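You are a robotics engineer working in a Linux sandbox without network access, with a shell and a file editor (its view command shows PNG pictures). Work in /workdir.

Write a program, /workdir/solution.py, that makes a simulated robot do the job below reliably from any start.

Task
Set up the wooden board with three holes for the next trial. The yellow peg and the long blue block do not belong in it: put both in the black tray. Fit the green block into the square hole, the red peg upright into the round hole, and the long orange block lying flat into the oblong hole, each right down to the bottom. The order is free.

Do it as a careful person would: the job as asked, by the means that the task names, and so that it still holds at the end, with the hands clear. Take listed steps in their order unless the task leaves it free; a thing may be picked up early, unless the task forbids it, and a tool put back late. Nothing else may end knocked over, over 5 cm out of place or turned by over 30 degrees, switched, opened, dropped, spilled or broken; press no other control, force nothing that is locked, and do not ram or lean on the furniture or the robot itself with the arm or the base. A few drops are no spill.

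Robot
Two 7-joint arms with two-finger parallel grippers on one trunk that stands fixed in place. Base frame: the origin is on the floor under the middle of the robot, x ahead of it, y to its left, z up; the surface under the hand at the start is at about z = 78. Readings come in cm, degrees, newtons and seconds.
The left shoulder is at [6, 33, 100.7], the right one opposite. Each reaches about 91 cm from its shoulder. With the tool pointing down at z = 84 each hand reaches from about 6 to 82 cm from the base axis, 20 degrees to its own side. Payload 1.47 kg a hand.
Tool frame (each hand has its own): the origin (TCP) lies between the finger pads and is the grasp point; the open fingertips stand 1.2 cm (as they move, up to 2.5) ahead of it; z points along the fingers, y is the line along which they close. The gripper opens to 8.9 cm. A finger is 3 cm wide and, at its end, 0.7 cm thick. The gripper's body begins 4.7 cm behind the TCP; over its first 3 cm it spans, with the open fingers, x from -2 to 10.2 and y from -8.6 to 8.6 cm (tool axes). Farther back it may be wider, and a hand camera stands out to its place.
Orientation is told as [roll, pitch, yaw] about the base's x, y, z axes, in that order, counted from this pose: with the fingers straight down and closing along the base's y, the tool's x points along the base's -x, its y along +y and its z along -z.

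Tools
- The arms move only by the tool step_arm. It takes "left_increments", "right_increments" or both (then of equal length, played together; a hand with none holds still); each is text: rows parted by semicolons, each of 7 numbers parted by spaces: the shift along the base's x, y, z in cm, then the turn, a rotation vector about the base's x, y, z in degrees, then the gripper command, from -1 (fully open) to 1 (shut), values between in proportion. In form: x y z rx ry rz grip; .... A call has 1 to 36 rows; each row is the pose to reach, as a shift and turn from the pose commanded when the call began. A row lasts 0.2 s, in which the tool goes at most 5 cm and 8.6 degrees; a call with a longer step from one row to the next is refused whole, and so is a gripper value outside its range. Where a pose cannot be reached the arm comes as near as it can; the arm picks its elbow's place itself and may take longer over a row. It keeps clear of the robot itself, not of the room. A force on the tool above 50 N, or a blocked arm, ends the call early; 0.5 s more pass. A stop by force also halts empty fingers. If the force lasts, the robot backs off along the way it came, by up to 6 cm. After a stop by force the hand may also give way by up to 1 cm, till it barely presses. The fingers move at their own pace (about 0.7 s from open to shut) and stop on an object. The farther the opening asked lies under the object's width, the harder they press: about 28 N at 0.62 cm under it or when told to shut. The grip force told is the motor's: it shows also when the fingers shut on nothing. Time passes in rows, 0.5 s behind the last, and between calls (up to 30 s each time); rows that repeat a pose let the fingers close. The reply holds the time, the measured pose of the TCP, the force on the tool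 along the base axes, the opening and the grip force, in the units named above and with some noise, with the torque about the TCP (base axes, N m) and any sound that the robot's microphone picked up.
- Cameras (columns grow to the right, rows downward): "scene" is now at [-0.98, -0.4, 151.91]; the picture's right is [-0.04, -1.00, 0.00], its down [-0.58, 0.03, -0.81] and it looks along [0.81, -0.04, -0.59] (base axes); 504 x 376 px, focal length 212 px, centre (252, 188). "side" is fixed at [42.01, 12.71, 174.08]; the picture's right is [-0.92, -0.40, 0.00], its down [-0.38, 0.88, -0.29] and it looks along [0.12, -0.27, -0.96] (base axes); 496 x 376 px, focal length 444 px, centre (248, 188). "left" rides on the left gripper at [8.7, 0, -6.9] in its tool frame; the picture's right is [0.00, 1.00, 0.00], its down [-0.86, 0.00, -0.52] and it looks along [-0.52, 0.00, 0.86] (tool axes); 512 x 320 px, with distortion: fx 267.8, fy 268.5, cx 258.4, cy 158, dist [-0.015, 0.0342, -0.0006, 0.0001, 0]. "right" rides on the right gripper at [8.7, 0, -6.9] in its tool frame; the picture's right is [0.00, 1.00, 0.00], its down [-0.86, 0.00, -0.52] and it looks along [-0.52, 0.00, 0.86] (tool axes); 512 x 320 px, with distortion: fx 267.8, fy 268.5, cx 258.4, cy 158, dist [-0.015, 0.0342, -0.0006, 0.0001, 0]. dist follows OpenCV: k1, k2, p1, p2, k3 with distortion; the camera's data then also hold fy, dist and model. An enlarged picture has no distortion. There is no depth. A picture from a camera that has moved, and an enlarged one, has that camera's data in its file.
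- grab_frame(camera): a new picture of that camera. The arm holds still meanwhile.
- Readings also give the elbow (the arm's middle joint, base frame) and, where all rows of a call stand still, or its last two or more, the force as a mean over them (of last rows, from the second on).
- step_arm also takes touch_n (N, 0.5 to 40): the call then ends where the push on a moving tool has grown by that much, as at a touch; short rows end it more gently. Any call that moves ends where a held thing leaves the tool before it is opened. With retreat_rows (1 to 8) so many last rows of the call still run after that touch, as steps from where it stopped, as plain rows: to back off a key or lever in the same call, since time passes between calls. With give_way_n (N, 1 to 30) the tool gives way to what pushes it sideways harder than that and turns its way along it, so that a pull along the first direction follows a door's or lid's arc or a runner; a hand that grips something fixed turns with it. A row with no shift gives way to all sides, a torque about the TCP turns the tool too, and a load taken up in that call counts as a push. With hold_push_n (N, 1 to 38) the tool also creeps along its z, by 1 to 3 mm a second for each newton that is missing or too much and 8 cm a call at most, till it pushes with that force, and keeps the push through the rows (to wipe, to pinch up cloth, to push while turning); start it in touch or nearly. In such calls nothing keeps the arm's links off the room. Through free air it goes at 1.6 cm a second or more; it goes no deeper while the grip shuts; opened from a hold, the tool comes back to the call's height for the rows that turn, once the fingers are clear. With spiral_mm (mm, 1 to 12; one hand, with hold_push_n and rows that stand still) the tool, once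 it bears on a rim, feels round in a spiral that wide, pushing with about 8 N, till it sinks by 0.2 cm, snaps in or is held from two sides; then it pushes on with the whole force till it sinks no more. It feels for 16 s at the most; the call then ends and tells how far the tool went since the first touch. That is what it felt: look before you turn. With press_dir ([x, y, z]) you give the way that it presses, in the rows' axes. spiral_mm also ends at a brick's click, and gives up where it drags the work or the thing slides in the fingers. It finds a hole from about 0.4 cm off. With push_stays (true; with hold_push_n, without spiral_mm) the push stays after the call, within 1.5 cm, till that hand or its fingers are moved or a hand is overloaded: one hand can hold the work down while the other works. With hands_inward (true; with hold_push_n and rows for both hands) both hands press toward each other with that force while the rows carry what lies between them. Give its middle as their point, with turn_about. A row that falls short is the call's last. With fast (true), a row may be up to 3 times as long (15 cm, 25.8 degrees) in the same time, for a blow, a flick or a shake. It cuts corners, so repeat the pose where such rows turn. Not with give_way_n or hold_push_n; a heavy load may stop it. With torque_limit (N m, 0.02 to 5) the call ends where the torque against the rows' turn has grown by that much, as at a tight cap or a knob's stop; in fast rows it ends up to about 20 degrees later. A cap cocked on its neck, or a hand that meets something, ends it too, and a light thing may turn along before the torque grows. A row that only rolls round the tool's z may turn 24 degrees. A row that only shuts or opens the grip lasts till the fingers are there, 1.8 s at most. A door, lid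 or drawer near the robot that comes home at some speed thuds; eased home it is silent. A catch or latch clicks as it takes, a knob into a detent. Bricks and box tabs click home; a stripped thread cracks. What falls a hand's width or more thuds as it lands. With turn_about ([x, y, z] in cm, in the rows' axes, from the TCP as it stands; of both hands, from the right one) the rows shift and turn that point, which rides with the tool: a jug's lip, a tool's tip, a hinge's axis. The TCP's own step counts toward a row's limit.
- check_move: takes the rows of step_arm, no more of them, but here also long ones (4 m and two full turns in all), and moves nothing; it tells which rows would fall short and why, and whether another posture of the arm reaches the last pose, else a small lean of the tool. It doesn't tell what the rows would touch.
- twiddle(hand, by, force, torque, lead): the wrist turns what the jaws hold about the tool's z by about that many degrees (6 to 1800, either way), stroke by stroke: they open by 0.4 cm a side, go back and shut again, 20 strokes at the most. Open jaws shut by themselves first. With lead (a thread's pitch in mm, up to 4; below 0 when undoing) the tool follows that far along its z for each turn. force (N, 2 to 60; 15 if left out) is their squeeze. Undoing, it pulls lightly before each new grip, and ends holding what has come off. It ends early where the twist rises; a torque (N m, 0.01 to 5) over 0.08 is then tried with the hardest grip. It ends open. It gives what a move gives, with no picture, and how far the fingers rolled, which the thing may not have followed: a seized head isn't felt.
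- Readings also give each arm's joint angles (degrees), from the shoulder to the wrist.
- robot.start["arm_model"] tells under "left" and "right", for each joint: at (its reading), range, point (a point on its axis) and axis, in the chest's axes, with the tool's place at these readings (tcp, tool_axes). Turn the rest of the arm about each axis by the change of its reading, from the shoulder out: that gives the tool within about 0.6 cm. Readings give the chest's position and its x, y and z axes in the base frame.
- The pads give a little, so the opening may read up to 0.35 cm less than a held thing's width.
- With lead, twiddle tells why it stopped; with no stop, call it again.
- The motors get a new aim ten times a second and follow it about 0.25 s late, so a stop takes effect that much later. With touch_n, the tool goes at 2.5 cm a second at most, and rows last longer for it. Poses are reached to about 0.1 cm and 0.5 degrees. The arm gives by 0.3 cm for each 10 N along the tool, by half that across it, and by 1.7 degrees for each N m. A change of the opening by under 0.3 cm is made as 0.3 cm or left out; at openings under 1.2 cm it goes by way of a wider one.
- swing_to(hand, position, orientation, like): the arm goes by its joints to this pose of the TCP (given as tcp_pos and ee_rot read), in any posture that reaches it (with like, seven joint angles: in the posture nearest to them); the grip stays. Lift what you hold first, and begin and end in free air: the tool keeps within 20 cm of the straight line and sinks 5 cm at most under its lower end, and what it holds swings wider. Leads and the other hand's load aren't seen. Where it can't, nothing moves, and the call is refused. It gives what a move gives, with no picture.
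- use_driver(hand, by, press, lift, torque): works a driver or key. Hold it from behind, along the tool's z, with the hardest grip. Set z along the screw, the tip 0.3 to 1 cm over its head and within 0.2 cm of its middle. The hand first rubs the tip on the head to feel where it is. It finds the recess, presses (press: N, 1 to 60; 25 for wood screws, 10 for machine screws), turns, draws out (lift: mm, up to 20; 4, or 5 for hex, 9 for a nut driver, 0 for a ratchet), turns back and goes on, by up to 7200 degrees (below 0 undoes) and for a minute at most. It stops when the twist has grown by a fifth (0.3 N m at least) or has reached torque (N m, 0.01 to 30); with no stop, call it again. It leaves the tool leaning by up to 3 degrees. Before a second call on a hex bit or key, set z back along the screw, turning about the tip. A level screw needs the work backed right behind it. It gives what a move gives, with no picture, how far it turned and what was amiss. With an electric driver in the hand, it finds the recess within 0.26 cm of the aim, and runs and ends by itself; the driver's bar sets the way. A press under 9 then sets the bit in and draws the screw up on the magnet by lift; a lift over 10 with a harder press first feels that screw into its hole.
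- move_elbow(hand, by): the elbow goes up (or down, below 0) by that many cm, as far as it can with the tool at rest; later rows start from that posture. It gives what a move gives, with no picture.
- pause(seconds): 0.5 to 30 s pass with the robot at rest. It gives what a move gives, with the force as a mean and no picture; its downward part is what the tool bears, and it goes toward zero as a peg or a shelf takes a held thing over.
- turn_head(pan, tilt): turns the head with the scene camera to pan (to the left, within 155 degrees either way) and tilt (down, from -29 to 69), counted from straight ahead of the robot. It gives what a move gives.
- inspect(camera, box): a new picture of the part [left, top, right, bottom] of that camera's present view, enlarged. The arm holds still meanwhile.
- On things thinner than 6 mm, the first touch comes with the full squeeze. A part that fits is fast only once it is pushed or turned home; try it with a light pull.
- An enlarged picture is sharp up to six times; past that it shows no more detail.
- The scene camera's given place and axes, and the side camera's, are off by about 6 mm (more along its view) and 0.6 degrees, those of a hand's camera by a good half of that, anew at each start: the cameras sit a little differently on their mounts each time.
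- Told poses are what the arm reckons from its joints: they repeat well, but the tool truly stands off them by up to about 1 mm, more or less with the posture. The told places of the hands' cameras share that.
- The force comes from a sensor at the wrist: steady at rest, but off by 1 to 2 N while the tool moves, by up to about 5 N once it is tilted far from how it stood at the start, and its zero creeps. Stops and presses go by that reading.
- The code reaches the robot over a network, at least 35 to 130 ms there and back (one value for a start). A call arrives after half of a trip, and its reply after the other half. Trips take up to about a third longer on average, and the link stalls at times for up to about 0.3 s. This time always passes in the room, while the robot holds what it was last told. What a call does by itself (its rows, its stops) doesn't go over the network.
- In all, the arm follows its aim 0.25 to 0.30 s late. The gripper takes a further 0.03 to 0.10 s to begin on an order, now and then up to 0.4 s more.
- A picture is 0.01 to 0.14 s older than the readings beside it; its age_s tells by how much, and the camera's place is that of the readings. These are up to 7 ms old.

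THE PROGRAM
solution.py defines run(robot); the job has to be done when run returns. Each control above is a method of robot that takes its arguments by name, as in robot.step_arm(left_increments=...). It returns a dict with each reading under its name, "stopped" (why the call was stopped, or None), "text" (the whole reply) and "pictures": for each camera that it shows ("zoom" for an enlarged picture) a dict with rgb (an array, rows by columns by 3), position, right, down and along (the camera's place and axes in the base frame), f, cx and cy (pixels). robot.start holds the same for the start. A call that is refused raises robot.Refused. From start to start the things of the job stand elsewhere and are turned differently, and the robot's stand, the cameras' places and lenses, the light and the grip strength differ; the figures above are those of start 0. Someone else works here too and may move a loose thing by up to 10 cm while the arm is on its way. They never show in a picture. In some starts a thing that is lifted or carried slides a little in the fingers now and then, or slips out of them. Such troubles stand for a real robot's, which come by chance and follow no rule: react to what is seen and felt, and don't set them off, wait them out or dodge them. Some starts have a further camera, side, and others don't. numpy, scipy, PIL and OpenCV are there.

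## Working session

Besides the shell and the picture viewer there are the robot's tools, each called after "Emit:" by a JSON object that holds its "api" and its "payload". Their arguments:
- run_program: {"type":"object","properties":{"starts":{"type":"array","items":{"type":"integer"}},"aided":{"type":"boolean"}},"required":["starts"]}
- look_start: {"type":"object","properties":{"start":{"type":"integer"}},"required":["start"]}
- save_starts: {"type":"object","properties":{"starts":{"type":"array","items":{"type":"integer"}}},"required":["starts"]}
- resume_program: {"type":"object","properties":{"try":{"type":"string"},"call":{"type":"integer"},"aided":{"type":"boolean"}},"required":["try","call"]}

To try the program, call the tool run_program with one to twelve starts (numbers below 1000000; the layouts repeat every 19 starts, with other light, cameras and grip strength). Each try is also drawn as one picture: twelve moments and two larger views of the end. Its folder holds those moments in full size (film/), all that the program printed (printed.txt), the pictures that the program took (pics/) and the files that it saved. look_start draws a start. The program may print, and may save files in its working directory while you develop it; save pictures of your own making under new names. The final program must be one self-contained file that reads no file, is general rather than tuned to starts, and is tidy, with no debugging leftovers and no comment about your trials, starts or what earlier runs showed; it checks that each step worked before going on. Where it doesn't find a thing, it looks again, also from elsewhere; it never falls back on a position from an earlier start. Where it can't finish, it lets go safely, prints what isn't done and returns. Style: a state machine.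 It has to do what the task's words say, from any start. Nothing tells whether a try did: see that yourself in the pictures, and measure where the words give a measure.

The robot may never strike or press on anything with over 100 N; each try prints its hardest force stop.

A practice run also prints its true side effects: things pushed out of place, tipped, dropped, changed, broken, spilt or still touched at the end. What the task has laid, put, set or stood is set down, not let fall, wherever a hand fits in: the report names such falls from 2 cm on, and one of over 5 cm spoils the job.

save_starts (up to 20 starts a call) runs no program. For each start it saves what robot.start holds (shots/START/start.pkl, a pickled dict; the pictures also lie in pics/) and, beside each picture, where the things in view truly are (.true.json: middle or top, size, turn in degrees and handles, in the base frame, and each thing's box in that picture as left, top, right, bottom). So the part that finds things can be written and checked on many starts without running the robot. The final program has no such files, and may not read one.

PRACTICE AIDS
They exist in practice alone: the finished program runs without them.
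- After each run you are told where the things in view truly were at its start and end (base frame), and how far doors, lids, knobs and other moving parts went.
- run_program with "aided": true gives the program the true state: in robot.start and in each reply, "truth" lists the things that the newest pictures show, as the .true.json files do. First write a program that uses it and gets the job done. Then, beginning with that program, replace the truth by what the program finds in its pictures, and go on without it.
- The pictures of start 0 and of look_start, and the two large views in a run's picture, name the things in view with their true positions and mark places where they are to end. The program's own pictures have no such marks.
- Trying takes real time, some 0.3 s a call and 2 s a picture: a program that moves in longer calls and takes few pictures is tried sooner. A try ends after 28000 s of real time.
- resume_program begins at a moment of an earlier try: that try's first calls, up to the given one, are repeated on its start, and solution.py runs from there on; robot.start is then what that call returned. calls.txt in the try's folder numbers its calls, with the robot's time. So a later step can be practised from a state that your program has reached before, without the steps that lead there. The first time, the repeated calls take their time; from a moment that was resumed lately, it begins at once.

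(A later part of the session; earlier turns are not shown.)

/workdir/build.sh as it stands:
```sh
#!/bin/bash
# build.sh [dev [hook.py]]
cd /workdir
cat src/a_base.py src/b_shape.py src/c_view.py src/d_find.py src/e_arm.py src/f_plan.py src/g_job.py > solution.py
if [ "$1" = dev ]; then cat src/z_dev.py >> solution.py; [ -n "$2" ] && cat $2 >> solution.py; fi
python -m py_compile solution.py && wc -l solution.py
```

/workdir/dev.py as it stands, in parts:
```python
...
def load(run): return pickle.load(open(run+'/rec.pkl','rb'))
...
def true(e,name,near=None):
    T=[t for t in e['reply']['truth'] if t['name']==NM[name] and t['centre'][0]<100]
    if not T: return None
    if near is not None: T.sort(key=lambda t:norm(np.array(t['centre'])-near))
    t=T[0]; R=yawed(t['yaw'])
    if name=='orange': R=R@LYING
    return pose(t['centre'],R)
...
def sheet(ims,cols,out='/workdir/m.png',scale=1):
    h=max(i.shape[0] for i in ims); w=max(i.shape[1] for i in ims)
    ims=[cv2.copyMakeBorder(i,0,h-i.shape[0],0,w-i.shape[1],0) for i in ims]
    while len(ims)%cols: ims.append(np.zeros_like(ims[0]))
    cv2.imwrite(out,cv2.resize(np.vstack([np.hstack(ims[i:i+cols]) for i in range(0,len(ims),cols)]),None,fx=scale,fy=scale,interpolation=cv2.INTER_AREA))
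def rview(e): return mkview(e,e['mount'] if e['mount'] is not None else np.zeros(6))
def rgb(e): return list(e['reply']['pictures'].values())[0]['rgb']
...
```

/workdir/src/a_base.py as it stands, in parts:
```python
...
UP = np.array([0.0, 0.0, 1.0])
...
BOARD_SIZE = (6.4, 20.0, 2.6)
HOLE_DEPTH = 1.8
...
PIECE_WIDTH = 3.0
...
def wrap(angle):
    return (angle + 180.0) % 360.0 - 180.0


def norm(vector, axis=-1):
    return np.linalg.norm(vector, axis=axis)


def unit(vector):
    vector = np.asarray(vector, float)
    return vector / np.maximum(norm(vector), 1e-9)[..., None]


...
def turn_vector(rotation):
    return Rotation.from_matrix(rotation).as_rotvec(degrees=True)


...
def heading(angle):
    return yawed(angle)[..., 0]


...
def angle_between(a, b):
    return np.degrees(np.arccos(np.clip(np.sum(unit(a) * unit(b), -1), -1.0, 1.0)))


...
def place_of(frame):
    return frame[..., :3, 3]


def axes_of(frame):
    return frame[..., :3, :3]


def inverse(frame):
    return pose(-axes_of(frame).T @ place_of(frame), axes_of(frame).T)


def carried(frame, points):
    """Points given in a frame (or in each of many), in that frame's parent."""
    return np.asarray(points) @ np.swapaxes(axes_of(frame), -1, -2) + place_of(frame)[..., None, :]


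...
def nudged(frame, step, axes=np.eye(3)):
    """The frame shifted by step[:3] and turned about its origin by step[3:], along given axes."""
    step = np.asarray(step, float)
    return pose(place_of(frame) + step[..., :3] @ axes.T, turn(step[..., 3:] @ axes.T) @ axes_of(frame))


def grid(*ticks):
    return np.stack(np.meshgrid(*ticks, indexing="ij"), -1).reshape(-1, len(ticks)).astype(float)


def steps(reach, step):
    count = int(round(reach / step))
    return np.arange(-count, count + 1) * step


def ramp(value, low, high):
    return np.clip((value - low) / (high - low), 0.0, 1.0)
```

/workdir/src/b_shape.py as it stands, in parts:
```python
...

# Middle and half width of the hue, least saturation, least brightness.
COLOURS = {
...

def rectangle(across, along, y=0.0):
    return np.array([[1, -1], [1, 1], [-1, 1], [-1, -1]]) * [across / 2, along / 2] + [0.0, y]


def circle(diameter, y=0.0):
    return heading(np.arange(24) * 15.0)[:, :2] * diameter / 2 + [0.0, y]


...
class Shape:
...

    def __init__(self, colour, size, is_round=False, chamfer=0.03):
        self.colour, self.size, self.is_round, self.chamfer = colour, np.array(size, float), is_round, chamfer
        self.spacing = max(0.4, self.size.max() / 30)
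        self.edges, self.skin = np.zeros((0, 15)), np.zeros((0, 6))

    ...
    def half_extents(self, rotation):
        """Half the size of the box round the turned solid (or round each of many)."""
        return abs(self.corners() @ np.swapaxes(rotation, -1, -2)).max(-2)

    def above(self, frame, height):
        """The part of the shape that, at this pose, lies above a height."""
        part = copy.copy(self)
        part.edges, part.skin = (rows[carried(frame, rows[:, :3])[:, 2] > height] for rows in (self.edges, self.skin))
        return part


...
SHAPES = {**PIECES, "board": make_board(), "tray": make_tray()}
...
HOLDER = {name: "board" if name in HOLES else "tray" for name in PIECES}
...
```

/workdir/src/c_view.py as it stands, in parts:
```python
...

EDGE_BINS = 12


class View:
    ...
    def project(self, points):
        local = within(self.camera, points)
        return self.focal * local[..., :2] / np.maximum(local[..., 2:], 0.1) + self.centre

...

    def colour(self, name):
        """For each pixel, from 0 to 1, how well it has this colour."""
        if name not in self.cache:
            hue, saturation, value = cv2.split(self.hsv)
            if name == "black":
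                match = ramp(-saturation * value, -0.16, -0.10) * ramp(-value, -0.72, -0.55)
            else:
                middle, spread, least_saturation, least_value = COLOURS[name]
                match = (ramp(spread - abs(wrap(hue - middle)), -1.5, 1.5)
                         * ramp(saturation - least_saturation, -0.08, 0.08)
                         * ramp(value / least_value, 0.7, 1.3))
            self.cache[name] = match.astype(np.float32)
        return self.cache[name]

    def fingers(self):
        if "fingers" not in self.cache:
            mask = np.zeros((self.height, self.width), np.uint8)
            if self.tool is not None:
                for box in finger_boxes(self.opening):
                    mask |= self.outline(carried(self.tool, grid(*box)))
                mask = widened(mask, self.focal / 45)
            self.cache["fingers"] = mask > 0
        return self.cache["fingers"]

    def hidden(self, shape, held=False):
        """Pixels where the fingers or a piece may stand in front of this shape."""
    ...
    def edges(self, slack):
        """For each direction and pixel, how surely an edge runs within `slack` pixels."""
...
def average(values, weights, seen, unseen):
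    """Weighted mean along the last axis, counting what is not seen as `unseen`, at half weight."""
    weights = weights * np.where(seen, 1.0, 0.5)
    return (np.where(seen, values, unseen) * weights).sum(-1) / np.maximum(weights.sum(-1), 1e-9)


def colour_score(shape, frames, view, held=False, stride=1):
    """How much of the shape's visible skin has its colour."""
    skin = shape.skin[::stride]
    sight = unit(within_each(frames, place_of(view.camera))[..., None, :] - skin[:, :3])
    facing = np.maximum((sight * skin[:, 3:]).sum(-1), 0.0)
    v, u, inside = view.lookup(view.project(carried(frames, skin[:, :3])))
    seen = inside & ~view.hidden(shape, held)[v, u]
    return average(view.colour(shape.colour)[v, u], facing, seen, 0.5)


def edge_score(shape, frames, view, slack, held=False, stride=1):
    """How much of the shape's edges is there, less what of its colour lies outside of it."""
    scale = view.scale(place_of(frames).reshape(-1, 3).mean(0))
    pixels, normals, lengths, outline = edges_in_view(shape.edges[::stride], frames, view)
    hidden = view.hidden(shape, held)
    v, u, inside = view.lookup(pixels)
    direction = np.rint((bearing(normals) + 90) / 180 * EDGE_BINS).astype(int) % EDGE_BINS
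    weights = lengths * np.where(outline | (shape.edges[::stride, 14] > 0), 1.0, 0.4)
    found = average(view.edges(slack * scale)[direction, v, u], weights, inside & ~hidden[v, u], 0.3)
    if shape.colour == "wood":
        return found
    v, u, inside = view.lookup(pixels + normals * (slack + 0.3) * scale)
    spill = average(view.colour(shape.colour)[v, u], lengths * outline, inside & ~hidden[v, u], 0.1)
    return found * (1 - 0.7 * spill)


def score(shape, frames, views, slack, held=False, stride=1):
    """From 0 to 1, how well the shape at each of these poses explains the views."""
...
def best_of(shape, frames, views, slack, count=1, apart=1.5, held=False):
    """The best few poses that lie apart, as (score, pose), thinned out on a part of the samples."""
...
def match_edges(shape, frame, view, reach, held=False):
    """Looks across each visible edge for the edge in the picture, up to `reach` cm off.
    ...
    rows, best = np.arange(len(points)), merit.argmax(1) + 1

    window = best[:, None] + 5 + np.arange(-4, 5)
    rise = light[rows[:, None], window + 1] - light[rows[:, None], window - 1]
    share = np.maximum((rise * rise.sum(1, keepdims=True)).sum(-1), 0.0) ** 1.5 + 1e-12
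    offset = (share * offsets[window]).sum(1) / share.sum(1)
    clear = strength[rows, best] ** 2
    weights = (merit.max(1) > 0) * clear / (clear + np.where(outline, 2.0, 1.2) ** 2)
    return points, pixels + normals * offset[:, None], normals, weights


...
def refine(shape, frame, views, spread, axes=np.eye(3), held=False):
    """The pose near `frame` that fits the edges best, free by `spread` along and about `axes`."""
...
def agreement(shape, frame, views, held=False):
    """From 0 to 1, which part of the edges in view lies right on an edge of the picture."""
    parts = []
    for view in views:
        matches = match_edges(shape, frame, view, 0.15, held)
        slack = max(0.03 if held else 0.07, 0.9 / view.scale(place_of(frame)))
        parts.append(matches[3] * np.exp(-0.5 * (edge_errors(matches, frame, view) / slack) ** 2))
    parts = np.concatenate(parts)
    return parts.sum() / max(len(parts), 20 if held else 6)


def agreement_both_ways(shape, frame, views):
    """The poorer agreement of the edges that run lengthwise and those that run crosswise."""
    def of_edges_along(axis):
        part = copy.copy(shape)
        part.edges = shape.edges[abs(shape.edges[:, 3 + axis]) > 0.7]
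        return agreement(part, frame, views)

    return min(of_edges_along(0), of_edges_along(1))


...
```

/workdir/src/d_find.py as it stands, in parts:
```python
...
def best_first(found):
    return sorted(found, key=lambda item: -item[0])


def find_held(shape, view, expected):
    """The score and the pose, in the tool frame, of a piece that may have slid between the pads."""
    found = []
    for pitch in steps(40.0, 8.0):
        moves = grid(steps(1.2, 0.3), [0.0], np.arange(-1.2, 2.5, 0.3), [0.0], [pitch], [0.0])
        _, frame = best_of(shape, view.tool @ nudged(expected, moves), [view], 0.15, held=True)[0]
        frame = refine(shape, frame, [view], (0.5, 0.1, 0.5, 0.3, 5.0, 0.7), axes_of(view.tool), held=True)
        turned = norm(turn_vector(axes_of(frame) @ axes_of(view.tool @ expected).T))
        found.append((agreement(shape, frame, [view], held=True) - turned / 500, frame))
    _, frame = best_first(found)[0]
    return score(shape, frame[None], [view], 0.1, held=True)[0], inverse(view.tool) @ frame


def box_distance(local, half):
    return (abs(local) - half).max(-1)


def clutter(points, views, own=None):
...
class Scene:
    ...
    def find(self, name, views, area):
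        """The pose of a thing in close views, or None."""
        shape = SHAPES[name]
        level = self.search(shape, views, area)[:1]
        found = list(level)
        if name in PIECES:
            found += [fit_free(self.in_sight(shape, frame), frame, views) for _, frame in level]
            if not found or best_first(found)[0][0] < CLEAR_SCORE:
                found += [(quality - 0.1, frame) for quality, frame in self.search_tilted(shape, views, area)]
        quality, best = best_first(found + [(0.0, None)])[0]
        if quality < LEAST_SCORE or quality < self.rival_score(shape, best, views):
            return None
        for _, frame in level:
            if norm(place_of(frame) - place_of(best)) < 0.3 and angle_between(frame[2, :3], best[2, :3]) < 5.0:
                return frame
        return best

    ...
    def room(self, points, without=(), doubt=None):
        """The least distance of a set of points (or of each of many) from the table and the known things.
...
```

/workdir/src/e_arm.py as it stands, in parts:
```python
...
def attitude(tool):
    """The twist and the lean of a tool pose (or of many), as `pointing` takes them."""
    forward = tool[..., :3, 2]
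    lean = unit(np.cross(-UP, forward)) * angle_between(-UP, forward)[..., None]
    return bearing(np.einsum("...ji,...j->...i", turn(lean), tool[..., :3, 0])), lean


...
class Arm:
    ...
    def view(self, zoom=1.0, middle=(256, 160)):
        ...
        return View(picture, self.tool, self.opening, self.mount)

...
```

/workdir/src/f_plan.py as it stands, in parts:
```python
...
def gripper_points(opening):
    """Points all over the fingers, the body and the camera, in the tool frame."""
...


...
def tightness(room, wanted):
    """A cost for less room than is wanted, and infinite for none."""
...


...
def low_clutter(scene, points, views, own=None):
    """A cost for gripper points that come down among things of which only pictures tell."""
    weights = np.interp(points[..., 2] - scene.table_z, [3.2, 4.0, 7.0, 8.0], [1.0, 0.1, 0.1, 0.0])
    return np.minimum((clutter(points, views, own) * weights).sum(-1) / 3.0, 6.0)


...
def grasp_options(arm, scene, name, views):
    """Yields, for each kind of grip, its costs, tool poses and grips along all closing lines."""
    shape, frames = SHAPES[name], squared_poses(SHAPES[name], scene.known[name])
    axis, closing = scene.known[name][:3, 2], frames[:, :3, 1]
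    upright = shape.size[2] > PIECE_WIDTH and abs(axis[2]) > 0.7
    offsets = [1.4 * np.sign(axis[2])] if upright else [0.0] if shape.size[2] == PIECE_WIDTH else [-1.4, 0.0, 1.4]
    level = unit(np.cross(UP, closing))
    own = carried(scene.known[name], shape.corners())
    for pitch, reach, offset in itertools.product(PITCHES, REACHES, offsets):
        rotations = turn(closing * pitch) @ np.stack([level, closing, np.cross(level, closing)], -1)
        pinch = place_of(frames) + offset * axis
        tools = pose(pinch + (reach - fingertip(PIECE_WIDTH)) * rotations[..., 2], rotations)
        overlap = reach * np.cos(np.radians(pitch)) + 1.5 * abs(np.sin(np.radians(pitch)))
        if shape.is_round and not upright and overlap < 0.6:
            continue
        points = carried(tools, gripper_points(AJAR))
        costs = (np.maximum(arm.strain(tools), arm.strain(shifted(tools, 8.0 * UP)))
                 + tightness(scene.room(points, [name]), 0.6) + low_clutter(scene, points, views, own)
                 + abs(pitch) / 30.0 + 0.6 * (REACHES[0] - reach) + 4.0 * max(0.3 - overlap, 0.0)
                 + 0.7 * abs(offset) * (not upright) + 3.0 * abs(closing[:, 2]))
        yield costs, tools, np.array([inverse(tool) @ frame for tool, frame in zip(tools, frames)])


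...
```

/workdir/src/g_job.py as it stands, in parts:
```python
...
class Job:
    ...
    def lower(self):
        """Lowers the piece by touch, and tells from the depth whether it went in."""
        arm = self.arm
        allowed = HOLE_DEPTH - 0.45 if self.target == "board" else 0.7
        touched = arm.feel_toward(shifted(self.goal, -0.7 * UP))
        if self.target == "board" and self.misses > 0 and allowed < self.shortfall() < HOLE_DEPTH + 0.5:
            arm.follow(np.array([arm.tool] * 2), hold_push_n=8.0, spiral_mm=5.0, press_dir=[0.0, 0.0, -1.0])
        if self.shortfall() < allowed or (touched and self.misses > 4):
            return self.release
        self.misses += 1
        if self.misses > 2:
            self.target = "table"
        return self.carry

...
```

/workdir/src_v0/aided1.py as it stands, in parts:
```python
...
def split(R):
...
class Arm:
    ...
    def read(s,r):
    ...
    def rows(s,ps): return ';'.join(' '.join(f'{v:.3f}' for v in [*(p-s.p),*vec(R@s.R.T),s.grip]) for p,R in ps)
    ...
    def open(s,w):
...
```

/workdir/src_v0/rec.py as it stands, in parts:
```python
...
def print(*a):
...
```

```bash
cd /workdir && python - <<'E'
def sub(path,a,b):
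    s=open(path).read(); assert s.count(a)==1,(path,a,s.count(a)); open(path,'w').write(s.replace(a,b))
s=open('src/b_shape.py').read()
a=s.index('# Middle and half'); b=s.index('def rectangle')
s=s[:a]+'''# Lowest and highest hue, least saturation, least brightness.
COLOURS = {
    "red": (-14.0, 9.5, 0.45, 0.14),
    "orange": (9.0, 23.5, 0.45, 0.22),
    "yellow": (35.0, 57.0, 0.68, 0.22),
    "green": (82.0, 162.0, 0.28, 0.09),
    "blue": (225.0, 261.0, 0.25, 0.03),
    "wood": (24.0, 50.0, 0.22, 0.25),
    "mat": (195.0, 223.0, 0.2, 0.12),
}
# The hues of a glossy side that mirrors the mat or the wood.
TINGES = {"red": (-48.0, 24.0), "orange": (-10.0, 24.0), "green": (75.0, 182.0), "blue": (225.0, 290.0)}


'''+s[b:]
open('src/b_shape.py','w').write(s)
s=open('src/c_view.py').read()
a=s.index('    def colour(self'); b=s.index('    def fingers')
s=s[:a]+'''    def colour(self, name, pure=False):
        """For each pixel, from 0 to 1, how well it has this colour or, unless `pure`, a tinge of it."""
        if (name, pure) not in self.cache:
            hue, saturation, value = cv2.split(self.hsv)
            if name == "black":
                match = ramp(-saturation * value, -0.16, -0.10) * ramp(-value, -0.72, -0.55)
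            else:
                low, high, least_saturation, least_value = COLOURS[name]
                low, high = (low, high) if pure else TINGES.get(name, (low, high))
                match = (ramp((high - low) / 2 - abs(wrap(hue - (low + high) / 2)), -1.5, 1.5)
                         * ramp(saturation - least_saturation, -0.08, 0.08)
                         * ramp(value / least_value, 0.7, 1.3))
            self.cache[name, pure] = match.astype(np.float32)
        return self.cache[name, pure]

'''+s[b:]
open('src/c_view.py','w').write(s)
sub('src/c_view.py','''    return average(view.colour(shape.colour)[v, u], facing, seen, 0.5)
''','''    tinged, pure = (average(view.colour(shape.colour, pure)[v, u], facing, seen, 0.5) for pure in (False, True))
    return tinged * (0.85 * ramp(pure, 0.0, 0.3) + 0.15 * pure)
''')
sub('src/c_view.py','spill = average(view.colour(shape.colour)[v, u]','spill = average(view.colour(shape.colour, pure=True)[v, u]')
E
cat > t9.py <<'E'
from dev import *
from multiprocessing import Pool
def job(run):
    L=load(run); out=[run]
    for k,e in enumerate(L):
        t=e['tag'].split()
        if t[0]!='align': continue
        v=rview(e); name=t[1]; sh=SHAPES[name]; T=true(e,name,place_of(v.tool)+v.tool[:3,2]*3)
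        s,g=find_held(sh,v,e['grip']); f=v.tool@g; ray=unit(place_of(f)-place_of(v.camera)); err=place_of(f)-place_of(T)
        tl=[x['tilt'] for x in e['reply']['truth'] if x.get('centre')==list(place_of(T))]
        out.append(f"  {k:2d} {e['args']['camera'][0]} {name:6s} {s:.2f} ag {agreement(sh,f,[v],True):.2f} err(tool) {err@axes_of(v.tool)} ray {err@ray:5.2f} turn {turn_vector(axes_of(g)@axes_of(e['grip']).T)[1]:5.1f} true tilt {tl} slid {place_of(g)-place_of(e['grip'])} mount {e['mount'][:3]} tz {e['table_z']-78:.2f}")
    return '\n'.join(out)
if __name__=='__main__':
    for r in Pool(2).map(job,sorted(glob.glob(sys.argv[1]))): print(r)
E
python t9.py 'runs/005*'
```

```text
runs/005_start0
  13 l yellow 0.73 ag 0.61 err(tool) [-0.15 -0.12 -0.01] ray  0.09 turn   1.7 true tilt [1] slid [-0.16 -0.11  0.  ] mount [-0.37  0.14  0.61] tz 0.08
  24 r blue   0.81 ag 0.85 err(tool) [-0.14 -0.1  -0.01] ray  0.08 turn   0.6 true tilt [0] slid [-0.07 -0.08  0.06] mount [-0.01  0.44 -0.03] tz 0.12
  30 r orange 0.82 ag 0.81 err(tool) [ 0.03 -0.01 -0.13] ray -0.11 turn  -0.2 true tilt [1] slid [-0.04 -0.03  0.02] mount [-0.01  0.44 -0.03] tz 0.12
  36 r green  0.90 ag 0.84 err(tool) [-0.17 -0.08  0.03] ray  0.14 turn   1.4 true tilt [0] slid [-0.24 -0.11  0.12] mount [-0.01  0.44 -0.03] tz 0.12
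  44 l red    0.77 ag 0.64 err(tool) [-0.13 -0.12 -0.08] ray  0.03 turn   1.1 true tilt [1] slid [-0.12 -0.1   0.05] mount [-0.37  0.14  0.61] tz 0.12
runs/005_start10
  13 r yellow 0.77 ag 0.76 err(tool) [-0.06 -0.   -0.02] ray  0.03 turn   0.8 true tilt [0] slid [-0.12  0.01  0.13] mount [-0.21  0.26 -0.32] tz 0.07
  19 r blue   0.82 ag 0.85 err(tool) [-0.13  0.12  0.05] ray  0.12 turn   1.1 true tilt [0] slid [-0.11  0.02  0.16] mount [-0.21  0.26 -0.32] tz 0.07
  25 r orange 0.77 ag 0.82 err(tool) [-0.02  0.02  0.09] ray  0.08 turn  -1.1 true tilt [0] slid [-0.09  0.06  0.29] mount [-0.21  0.26 -0.32] tz 0.07
  31 r green  0.90 ag 0.83 err(tool) [-0.14 -0.02  0.1 ] ray  0.17 turn   1.3 true tilt [0] slid [-0.2   0.02  0.21] mount [-0.21  0.26 -0.32] tz 0.07
  42 l red    0.79 ag 0.67 err(tool) [-0.17 -0.08 -0.12] ray  0.03 turn   1.1 true tilt [0] slid [-0.21 -0.1   0.06] mount [-0.22  0.   -0.37] tz 0.21
runs/005_start18
  13 l yellow 0.65 ag 0.69 err(tool) [-0.16  0.15 -0.03] ray  0.08 turn   1.1 true tilt [1] slid [-0.12  0.11 -0.01] mount [-0.03  0.24 -0.38] tz 0.04
  19 l blue   0.64 ag 0.79 err(tool) [-0.26  0.08  0.11] ray  0.25 turn   0.7 true tilt [0] slid [-0.24  0.13  0.11] mount [-0.03  0.24 -0.38] tz 0.04
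  30 r orange 0.82 ag 0.81 err(tool) [-0.13  0.08  0.12] ray  0.18 turn  -1.2 true tilt [1] slid [-0.19  0.08  0.12] mount [0.14 0.02 0.09] tz -0.01
  36 r green  0.88 ag 0.71 err(tool) [0.04 0.11 0.13] ray  0.07 turn  -1.4 true tilt [0] slid [-0.06  0.05  0.19] mount [0.14 0.02 0.09] tz -0.01
  42 l red    0.74 ag 0.62 err(tool) [-0.15  0.07  0.08] ray  0.16 turn   0.5 true tilt [0] slid [-0.04  0.1   0.11] mount [-0.03  0.24 -0.38] tz -0.01
  43 l red    0.62 ag 0.69 err(tool) [-0.97  0.1   0.04] ray  0.70 turn  -0.8 true tilt [10] slid [-0.06 -0.08  0.1 ] mount [-0.03  0.24 -0.38] tz -0.01
  57 l red    0.85 ag 0.96 err(tool) [-0.03  0.06 -0.02] ray  0.01 turn  -0.0 true tilt [179] slid [ 0.03 -0.02  0.12] mount [-0.03  0.24 -0.38] tz -0.01
runs/005_start7
  13 l yellow 0.82 ag 0.73 err(tool) [-0.25  0.05  0.03] ray  0.19 turn   1.5 true tilt [0] slid [-0.22 -0.12  0.31] mount [-0.04  0.02 -0.43] tz 0.07
  24 r blue   0.80 ag 0.70 err(tool) [-0.07 -0.07  0.07] ray  0.10 turn  -0.8 true tilt [0] slid [-0.07 -0.07  0.11] mount [0.31 0.36 0.25] tz 0.05
  30 r orange 0.80 ag 0.81 err(tool) [ 0.01 -0.05  0.06] ray  0.04 turn  -0.5 true tilt [0] slid [-0.09 -0.06  0.07] mount [0.31 0.36 0.25] tz 0.05
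  36 r green  0.86 ag 0.79 err(tool) [-0.07 -0.06 -0.04] ray  0.01 turn  -0.3 true tilt [0] slid [ 0.1  -0.1   0.14] mount [0.31 0.36 0.25] tz 0.05
  42 l red    0.79 ag 0.70 err(tool) [-0.31  0.06  0.04] ray  0.23 turn   1.1 true tilt [1] slid [-0.28 -0.07  0.68] mount [-0.04  0.02 -0.43] tz 0.05
```

```bash
cd /workdir && python - <<'E'
from dev import *
def crop(e,v,sh,f,z=3.4):
    c=v.project(place_of(f)); x0,y0=int(c[0]-70),int(min(c[1]-70,320-140))
    im=cv2.resize(np.ascontiguousarray(rgb(e)[y0:y0+140,x0:x0+140,::-1]),None,fx=z,fy=z,interpolation=cv2.INTER_CUBIC)
    im=np.uint8(255*(im/255.)**.7)
    pts,px,n,w=match_edges(sh,f,v,.15,True)
    for p in v.project(carried(f,pts)): cv2.circle(im,tuple(int(x) for x in np.rint(((p-[x0,y0]+.5)*z-.5)*8)),10,(255,255,255),-1,cv2.LINE_AA,3)
    for p in px[w>.3]: cv2.circle(im,tuple(int(x) for x in np.rint(((p-[x0,y0]+.5)*z-.5)*8)),10,(255,0,0),-1,cv2.LINE_AA,3)
    return im
ims=[]
for run,k in(('18',42),('18',43),('7',42),('7',13),('0',36),('18',19)):
    e=load('runs/005_start'+run)[k]; v=rview(e); name=e['tag'].split()[1]; sh=SHAPES[name]
    s,g=find_held(sh,v,e['grip']); ims.append(crop(e,v,sh,v.tool@g))
sheet(ims,3)
E
```

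```text
(no output)
```

View /workdir/m.png

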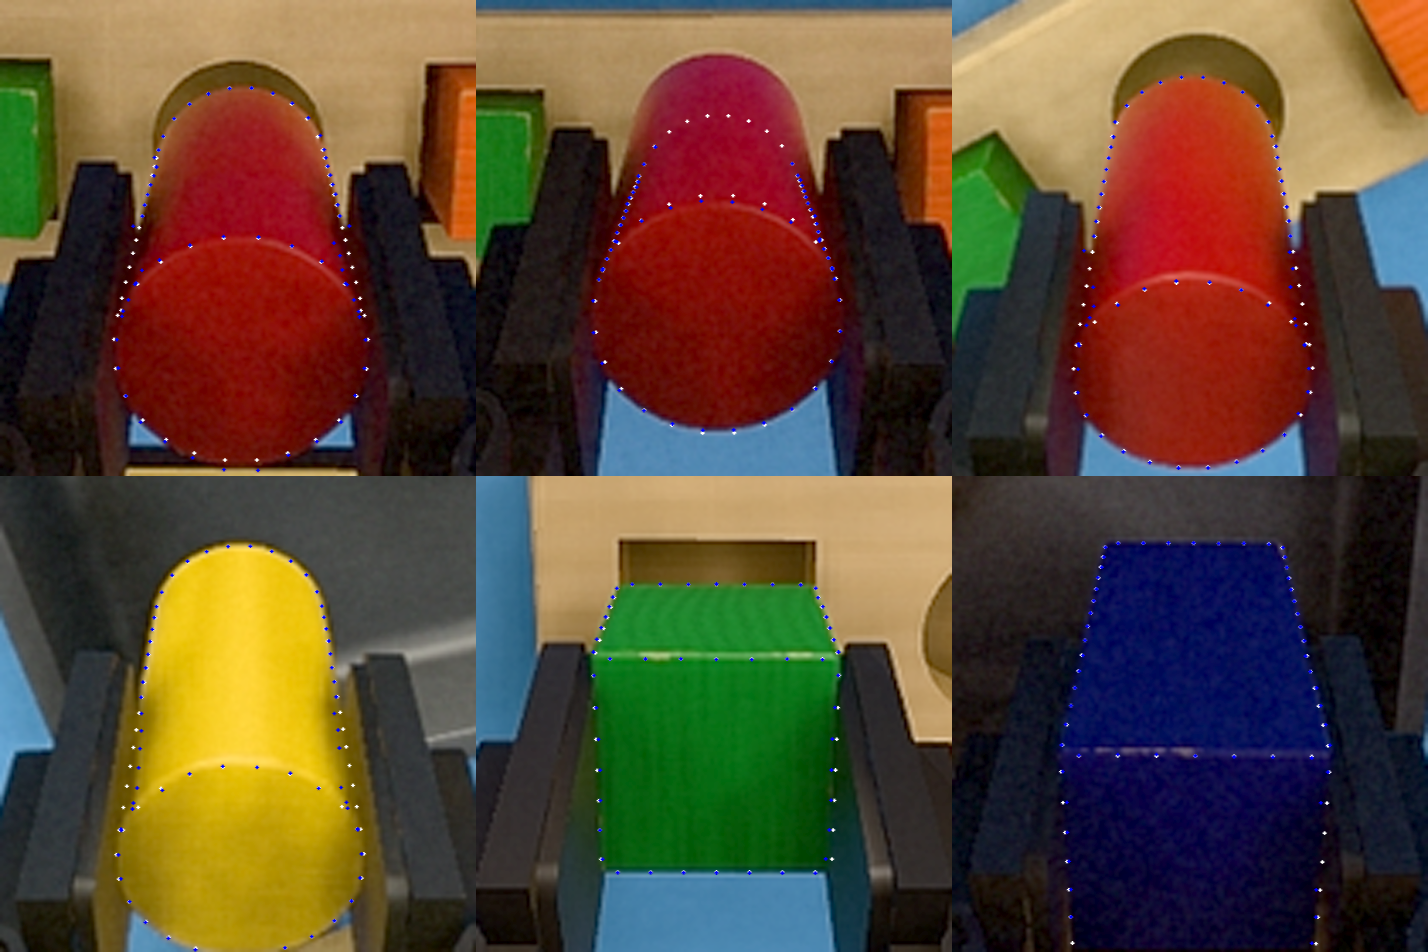

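```bash
cd /workdir && python - <<'E'
def sub(path,a,b):
    s=open(path).read(); assert s.count(a)==1,(path,a,s.count(a)); open(path,'w').write(s.replace(a,b))
sub('src/c_view.py','''    spill = average(view.colour(shape.colour, pure=True)[v, u], lengths * outline, inside & ~hidden[v, u], 0.1)
''','''    beside = (view.colour(shape.colour)[v, u] + view.colour(shape.colour, pure=True)[v, u]) / 2
    spill = average(beside, lengths * outline, inside & ~hidden[v, u], 0.1)
''')
sub('src/c_view.py','''    return points, pixels + normals * offset[:, None], normals, weights
''','''    weights *= np.where(outline | rim[:, 0], 1.0, INNER)
    return points, pixels + normals * offset[:, None], normals, weights
''')
sub('src/c_view.py','EDGE_BINS = 12\n','EDGE_BINS = 12\nINNER = 1.0\n')
sub('src/d_find.py','''        found.append((agreement(shape, frame, [view], held=True) - turned / 500, frame))
    _, frame = best_first(found)[0]
    return score(shape, frame[None], [view], 0.1, held=True)[0], inverse(view.tool) @ frame
''','''        quality = score(shape, frame[None], [view], 0.1, held=True)[0]
        merit = quality + agreement(shape, frame, [view], held=True) + agreement_both_ways(shape, frame, [view], held=True)
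        found.append((merit - turned / 200, quality, frame))
    _, quality, frame = best_first(found)[0]
    return quality, inverse(view.tool) @ frame
''')
sub('src/c_view.py','''def agreement_both_ways(shape, frame, views):
    """The poorer agreement of the edges that run lengthwise and those that run crosswise."""
    def of_edges_along(axis):
        part = copy.copy(shape)
        part.edges = shape.edges[abs(shape.edges[:, 3 + axis]) > 0.7]
        return agreement(part, frame, views)

    return min(of_edges_along(0), of_edges_along(1))
''','''def agreement_both_ways(shape, frame, views, held=False):
    """The poorer agreement of the edges that run lengthwise and those that run crosswise."""
    lengthwise = abs(shape.edges[:, 3 + shape.size.argmax()]) > 0.7
    return min(agreement(shape.part(edges), frame, views, held) for edges in (lengthwise, ~lengthwise))
''')
sub('src/c_view.py','max(len(parts), 20 if held else 6)','max(len(parts), 6)')
sub('src/b_shape.py','''    def above(self, frame, height):
        """The part of the shape that, at this pose, lies above a height."""
        part = copy.copy(self)
        part.edges, part.skin = (rows[carried(frame, rows[:, :3])[:, 2] > height] for rows in (self.edges, self.skin))
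        return part
''','''    def part(self, edges, skin=slice(None)):
        part = copy.copy(self)
        part.edges, part.skin = self.edges[edges], self.skin[skin]
        return part

    def above(self, frame, height):
        """The part of the shape that, at this pose, lies above a height."""
        return self.part(*(carried(frame, rows[:, :3])[:, 2] > height for rows in (self.edges, self.skin)))
''')
E
cat > t10.py <<'E'
from dev import *
import dev
from multiprocessing import Pool
cases=[]
for run in sorted(glob.glob('runs/005*')):
    L=load(run)
    for k,e in enumerate(L):
        t=e['tag'].split()
        if t[0]=='align' and not(run[-2:]=='18' and k==43): cases.append((e,rview(e),t[1]))
def job(a):
    ch,inner=a; dev.INNER=inner; out=[]
    for e,v,name in cases:
        sh=copy.copy(SHAPES[name]); sh.chamfer=ch; T=true(e,name,place_of(v.tool)+v.tool[:3,2]*3)
        f=refine(sh,v.tool@e['grip'],[v],(0.5, 0.1, 0.5, 0.3, 5.0, 0.7),axes_of(v.tool),True)
        f=refine(sh,f,[v],(0.5, 0.1, 0.5, 0.3, 5.0, 0.7),axes_of(v.tool),True)
        g=inverse(v.tool)@f; tw=heading(attitude(v.tool)[0]); A=np.stack([tw,np.cross(tw,UP),UP],1)
        err=(place_of(f)-place_of(T))@A; pit=turn_vector(axes_of(g)@axes_of(e['grip']).T)[1]
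        H=HOLDER[name]; b=refine(SHAPES[H],e['known'][H],[v],(.15,.15,0,0,0,.7)); be=(place_of(b)-place_of(true(e,H)))@A
        out.append([sh.is_round,*err,pit,err[0]+np.radians(pit)*sh.half_extents(axes_of(f))[2]-be[0],err[1]-be[1],agreement(sh,f,[v],True)])
    o=np.array(out); r=o[:,0]>0
    return f'{a} peg {o[r,1:].mean(0)} sd {o[r,1:].std(0)[[3,4,5]]} box {o[~r,1:].mean(0)} sd {o[~r,1:].std(0)[[3,4,5]]}'
if __name__=='__main__':
    for r in Pool(2).map(job,list(itertools.product((.03,.07,.11),(1,.3,.05)))): print(r)
E
python t10.py; python t9.py 'runs/005_start18' | cut -c1-150
```

```text
(0.03, 1) peg [-0.14  0.01  0.02  0.78 -0.06 -0.03  0.71] sd [0.71 0.05 0.04] box [-0.07  0.   -0.05 -0.2  -0.08  0.01  0.8 ] sd [0.88 0.03 0.04]
(0.03, 0.3) peg [ 0.06  0.01  0.25 -1.69  0.01 -0.04  0.61] sd [3.39 0.1  0.04] box [-0.08  0.   -0.07  0.1  -0.08  0.01  0.75] sd [0.84 0.04 0.04]
(0.03, 0.05) peg [ 0.18  0.    0.37 -3.21  0.05 -0.04  0.57] sd [3.87 0.08 0.03] box [-0.08  0.   -0.08  0.03 -0.08  0.01  0.73] sd [0.98 0.04 0.04]
(0.07, 1) peg [-0.11  0.    0.08  0.77 -0.03 -0.04  0.71] sd [0.69 0.05 0.04] box [-0.03  0.    0.02 -0.19 -0.04  0.01  0.78] sd [0.89 0.03 0.04]
(0.07, 0.3) peg [ 0.07  0.    0.29 -1.38  0.04 -0.04  0.61] sd [3.36 0.1  0.03] box [-0.04  0.    0.    0.1  -0.04  0.01  0.73] sd [0.87 0.03 0.04]
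(0.07, 0.05) peg [ 0.19  0.    0.41 -2.96  0.08 -0.04  0.57] sd [3.96 0.09 0.03] box [-0.04  0.   -0.   -0.03 -0.04  0.01  0.71] sd [1.11 0.04 0.04]
(0.11, 1) peg [-0.07  0.    0.15  0.67  0.   -0.04  0.69] sd [0.63 0.05 0.04] box [ 0.01  0.    0.09 -0.18 -0.01  0.01  0.76] sd [0.89 0.03 0.04]
(0.11, 0.3) peg [ 0.03  0.    0.27 -0.51  0.05 -0.04  0.61] sd [2.98 0.1  0.04] box [-0.    0.    0.08  0.08  0.    0.01  0.71] sd [0.89 0.03 0.04]
(0.11, 0.05) peg [ 0.2   0.    0.44 -2.51  0.1  -0.04  0.56] sd [4.1  0.1  0.03] box [-0.    0.    0.07 -0.11 -0.    0.01  0.69] sd [1.2  0.04 0.04]
runs/005_start18
  13 l yellow 0.65 ag 0.69 err(tool) [-0.16  0.15 -0.03] ray  0.08 turn   1.1 true tilt [1] slid [-0.12  0.11 -0.01] mount [-0.03  0.24 -0.38] tz 0.04
  19 l blue   0.64 ag 0.79 err(tool) [-0.26  0.08  0.11] ray  0.25 turn   0.7 true tilt [0] slid [-0.24  0.13  0.11] mount [-0.03  0.24 -0.38] tz 0.04
  30 r orange 0.82 ag 0.81 err(tool) [-0.12  0.08  0.11] ray  0.16 turn  -1.2 true tilt [1] slid [-0.18  0.08  0.11] mount [0.14 0.02 0.09] tz -0.01
  36 r green  0.90 ag 0.68 err(tool) [-0.04  0.12  0.25] ray  0.21 turn   0.1 true tilt [0] slid [-0.15  0.06  0.3 ] mount [0.14 0.02 0.09] tz -0.01
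  42 l red    0.74 ag 0.62 err(tool) [-0.15  0.07  0.08] ray  0.16 turn   0.5 true tilt [0] slid [-0.04  0.1   0.11] mount [-0.03  0.24 -0.38] tz -0.0
  43 l red    0.80 ag 0.69 err(tool) [-0.32  0.09  0.07] ray  0.26 turn  11.7 true tilt [10] slid [ 0.6  -0.09  0.13] mount [-0.03  0.24 -0.38] tz -0.
  57 l red    0.88 ag 0.90 err(tool) [-0.44  0.05 -0.58] ray -0.07 turn -14.4 true tilt [179] slid [-0.39 -0.03 -0.44] mount [-0.03  0.24 -0.38] tz -0
```

```bash
cd /workdir && python - <<'E'
def sub(path,a,b):
    s=open(path).read(); assert s.count(a)==1,(path,a,s.count(a)); open(path,'w').write(s.replace(a,b))
sub('src/c_view.py','''    weights *= np.where(outline | rim[:, 0], 1.0, INNER)
''','')
sub('src/c_view.py','INNER = 1.0\n','')
sub('src/b_shape.py','chamfer=0.03','chamfer=0.09')
E
cat > t11.py <<'E'
from dev import *
for run,k in(('18',42),('18',43),('18',57),('7',42),('18',36),('0',44),('10',25)):
    e=load('runs/005_start'+run)[k]; view=rview(e); name=e['tag'].split()[1]; shape=SHAPES[name]; expected=e['grip']
    T=true(e,name,place_of(view.tool)+view.tool[:3,2]*3); print(run,k,name); rows=[]
    starts=[view.tool@expected]
    for pitch in steps(40.0, 8.0):
        moves = grid(steps(1.2, 0.3), [0.0], np.arange(-1.2, 2.5, 0.3), [0.0], [pitch], [0.0])
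        starts.append(best_of(shape, view.tool @ nudged(expected, moves), [view], 0.15, held=True)[0][1])
    for i,frame in enumerate(starts):
        frame = refine(shape, frame, [view], (0.5, 0.1, 0.5, 0.3, 5.0, 0.7), axes_of(view.tool), held=True)
        g=inverse(view.tool)@frame
        rows.append((score(shape, frame[None], [view], 0.1, held=True)[0],agreement(shape, frame, [view], held=True),agreement_both_ways(shape, frame, [view], held=True),turn_vector(axes_of(g)@axes_of(expected).T)[1],*(place_of(g)-place_of(expected))[::2],norm(place_of(frame)-place_of(T)),i))
    rows=np.array(rows); o=np.argsort(-rows[:,:3].sum(1)); print(rows[sorted(set(o[:4])|{0})])
E
python t11.py
```

```text
18 42 red
[[ 0.72  0.61  0.49  0.24  0.09 -0.06  0.11  0.  ]
 [ 0.72  0.61  0.49  0.13  0.08 -0.05  0.11  5.  ]
 [ 0.72  0.57  0.47  0.53  0.02  0.04  0.12  6.  ]
 [ 0.73  0.56  0.54  3.99 -0.28  0.3   0.49  7.  ]]
18 43 red
[[ 0.63  0.56  0.56  1.95  0.1   0.08  0.82  0.  ]
 [ 0.61  0.7   0.54 -0.88 -0.03  0.05  0.95  5.  ]
 [ 0.61  0.7   0.54  0.35 -0.02  0.1   0.94  6.  ]
 [ 0.79  0.67  0.56 11.29  0.7  -0.    0.24  7.  ]
 [ 0.79  0.65  0.57 11.96  0.63  0.07  0.3   8.  ]]
18 57 red
[[  0.86   0.96   0.    -0.66   0.04   0.06   0.1    0.  ]
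 [  0.86   0.9    0.83 -15.11  -0.36  -0.49   0.76   3.  ]
 [  0.88   0.9    0.9  -14.39  -0.34  -0.47   0.73   4.  ]
 [  0.87   0.96   0.    -7.6   -0.2   -0.15   0.39   5.  ]
 [  0.82   0.92   0.87   4.58   0.27   0.18   0.23   7.  ]]
7 42 red
[[ 0.77  0.67  0.58  0.65 -0.14  0.51  0.22  0.  ]
 [ 0.78  0.67  0.61  1.02 -0.21  0.58  0.25  6.  ]
 [ 0.71  0.65  0.61  5.13 -0.52  0.86  0.6   7.  ]
 [ 0.65  0.58  0.47  7.78 -0.73  1.06  0.87  8.  ]]
18 36 green
[[ 0.87  0.71  0.48 -1.3  -0.01  0.12  0.16  0.  ]
 [ 0.87  0.71  0.48 -1.3  -0.01  0.12  0.16  6.  ]
 [ 0.89  0.66  0.57 -0.12 -0.08  0.22  0.2   7.  ]
 [ 0.72  0.65  0.6  10.03 -0.19  0.47  0.44  8.  ]]
0 44 red
[[ 0.73  0.61  0.49  0.86 -0.04 -0.04  0.22  0.  ]
 [ 0.73  0.62  0.49  0.93 -0.04 -0.04  0.21  6.  ]
 [ 0.72  0.6   0.5   1.33 -0.08 -0.    0.2   7.  ]
 [ 0.55  0.51  0.44 12.35 -0.6   0.36  0.67  8.  ]]
10 25 orange
[[ 0.79  0.8   0.65 -0.99 -0.02  0.2   0.05  0.  ]
 [ 0.78  0.8   0.66 -1.2  -0.04  0.22  0.04  5.  ]
 [ 0.79  0.8   0.64 -1.01 -0.02  0.21  0.05  6.  ]
 [ 0.78  0.73  0.6   0.21 -0.01  0.16  0.07  7.  ]]
```

```bash
cd /workdir && cat > ed.py <<'E'
def sub(path,a,b):
    path='/workdir/src/'+path; s=open(path).read(); assert s.count(a)==1,(path,a,s.count(a)); open(path,'w').write(s.replace(a,b))
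def between(path,a,b,new):
    path='/workdir/src/'+path; s=open(path).read(); i=s.index(a); j=s.index(b,i+1) if b else len(s); open(path,'w').write(s[:i]+new+s[j:])
E
python - <<'E'
from ed import *
between('d_find.py','def find_held','def box_distance','''def find_held(shape, view, expected):
    """The score and the pose, in the tool frame, of a piece that may have slid between the pads."""
    starts, found = [view.tool @ expected], []
    for pitch in steps(40.0, 8.0):
        moves = grid(steps(1.2, 0.3), [0.0], np.arange(-1.2, 2.5, 0.3), [0.0], [pitch], [0.0])
        starts.append(best_of(shape, view.tool @ nudged(expected, moves), [view], 0.15, held=True)[0][1])
    for frame in starts:
        frame = refine(shape, frame, [view], (0.5, 0.1, 0.5, 0.3, 5.0, 0.7), axes_of(view.tool), held=True)
        quality = score(shape, frame[None], [view], 0.1, held=True)[0]
        change = inverse(starts[0]) @ frame
        doubt = norm(turn_vector(axes_of(change))) / 200 + norm(place_of(change)) / 25
        found.append((quality + 0.3 * agreement(shape, frame, [view], held=True) - doubt, quality, frame))
    _, quality, frame = best_first(found)[0]
    return quality, inverse(view.tool) @ frame


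''')
sub('c_view.py','def agreement_both_ways(shape, frame, views, held=False):','def agreement_both_ways(shape, frame, views):')
sub('c_view.py','frame, views, held) for edges in','frame, views) for edges in')
sub('d_find.py','''        for _, frame in level:
            if norm(place_of(frame) - place_of(best)) < 0.3 and angle_between(frame[2, :3], best[2, :3]) < 5.0:
                return frame
''','''        for merit, frame in level:
            near = norm(place_of(frame) - place_of(best)) < 0.3 and angle_between(frame[2, :3], best[2, :3]) < 5.0
            if near or merit > quality - 0.06:
                return frame
''')
sub('f_plan.py','.sum(-1) / 3.0, 6.0)','.sum(-1) / 5.0, 5.0)')
sub('f_plan.py','''                 + tightness(scene.room(points, [name]), 0.6) + low_clutter(scene, points, views, own)
''','''                 + tightness(scene.room(points, [name]), 0.6)
                 + low_clutter(scene, points + (0.3 - reach) * rotations[:, None, :, 2], views, own)
''')
sub('g_job.py','''        allowed = HOLE_DEPTH - 0.45 if self.target == "board" else 0.7
''','''        allowed = 0.7
        if self.target == "board":
            overhang = self.scene.table_z + BOARD_SIZE[2] - carried(self.goal, gripper_points(PIECE_WIDTH))[:, 2].min()
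            allowed = np.clip(overhang + 0.5, 0.5, HOLE_DEPTH - 0.45)
''')
E
cat > lg.py <<'E'
# compact summary of logs
import sys,glob,re
for run in sorted(sum((glob.glob('/workdir/runs/'+g) for g in sys.argv[1:]),[])):
    out=[]; 
    for l in open(run+'/log.txt'):
        w=l.split()
        if l.startswith('['):
            st=w[3]
            if st in('survey','lost','recover','refind'): out.append(f'**{st.upper()}@{w[1]}')
            elif st=='locate': out.append('|'+w[4][0].upper()+w[5][0])
            cur=st
        elif w[0]=='find':
            if w[2]=='None':
                if cur!='check' or w[1] in('board','tray'): out.append(f'**{w[1]}=None')
            elif cur!='check' and w[1] in('yellow','blue','orange','green','red') or float(w[2])<.6: out.append(f'{w[1][0]}{w[2][1:]}')
        elif w[0]=='plan_grasp': out.append('**noplan' if w[1]=='None' else f'p{w[4]}/{float(l.split("[")[1].split("]")[0].split()[2]):.1f}'+('*TABLE' if w[2]=='table' else ''))
        elif w[0]=='track' and float(w[1])<.6: out.append('t'+w[1][1:])
        elif w[0]=='find_held':
            a,b=[[float(x) for x in m.split()] for m in re.findall(r'\[([^\]]*)\]',l)[:2]]
            if float(w[1])<.6: out.append('h'+w[1][1:])
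            if max(map(abs,a))>.35 or abs(b[1])>3: out.append(f'slid({a[0]:.1f},{a[2]:.1f},{b[1]:.0f})')
        elif w[0]=='agreement_both_ways' and float(w[1])<.55: out.append('a'+w[1][1:])
        elif w[0]=='shortfall': out.append('s'+w[1])
        elif w[0]=='calibrate':
            a=[float(x) for x in re.findall(r'\[([^\]]*)\]',l)[1].split()]; m=float(l.split('misfit')[1].split()[0])
            if min(a)<.6 or m>.04: out.append(f'cal({m},{min(a)})')
        elif w[0] in('EXC','REFUSED','check_move','give_way','spiral','Traceback'): out.append('**'+' '.join(w[:2])[:30])
        elif w[0]=='END': out.append(f'END {float(w[1]):.0f}')
    print(run.split('/')[-1],' '.join(out[1:]))
E
./build.sh dev
```

```text
1578 solution.py
```

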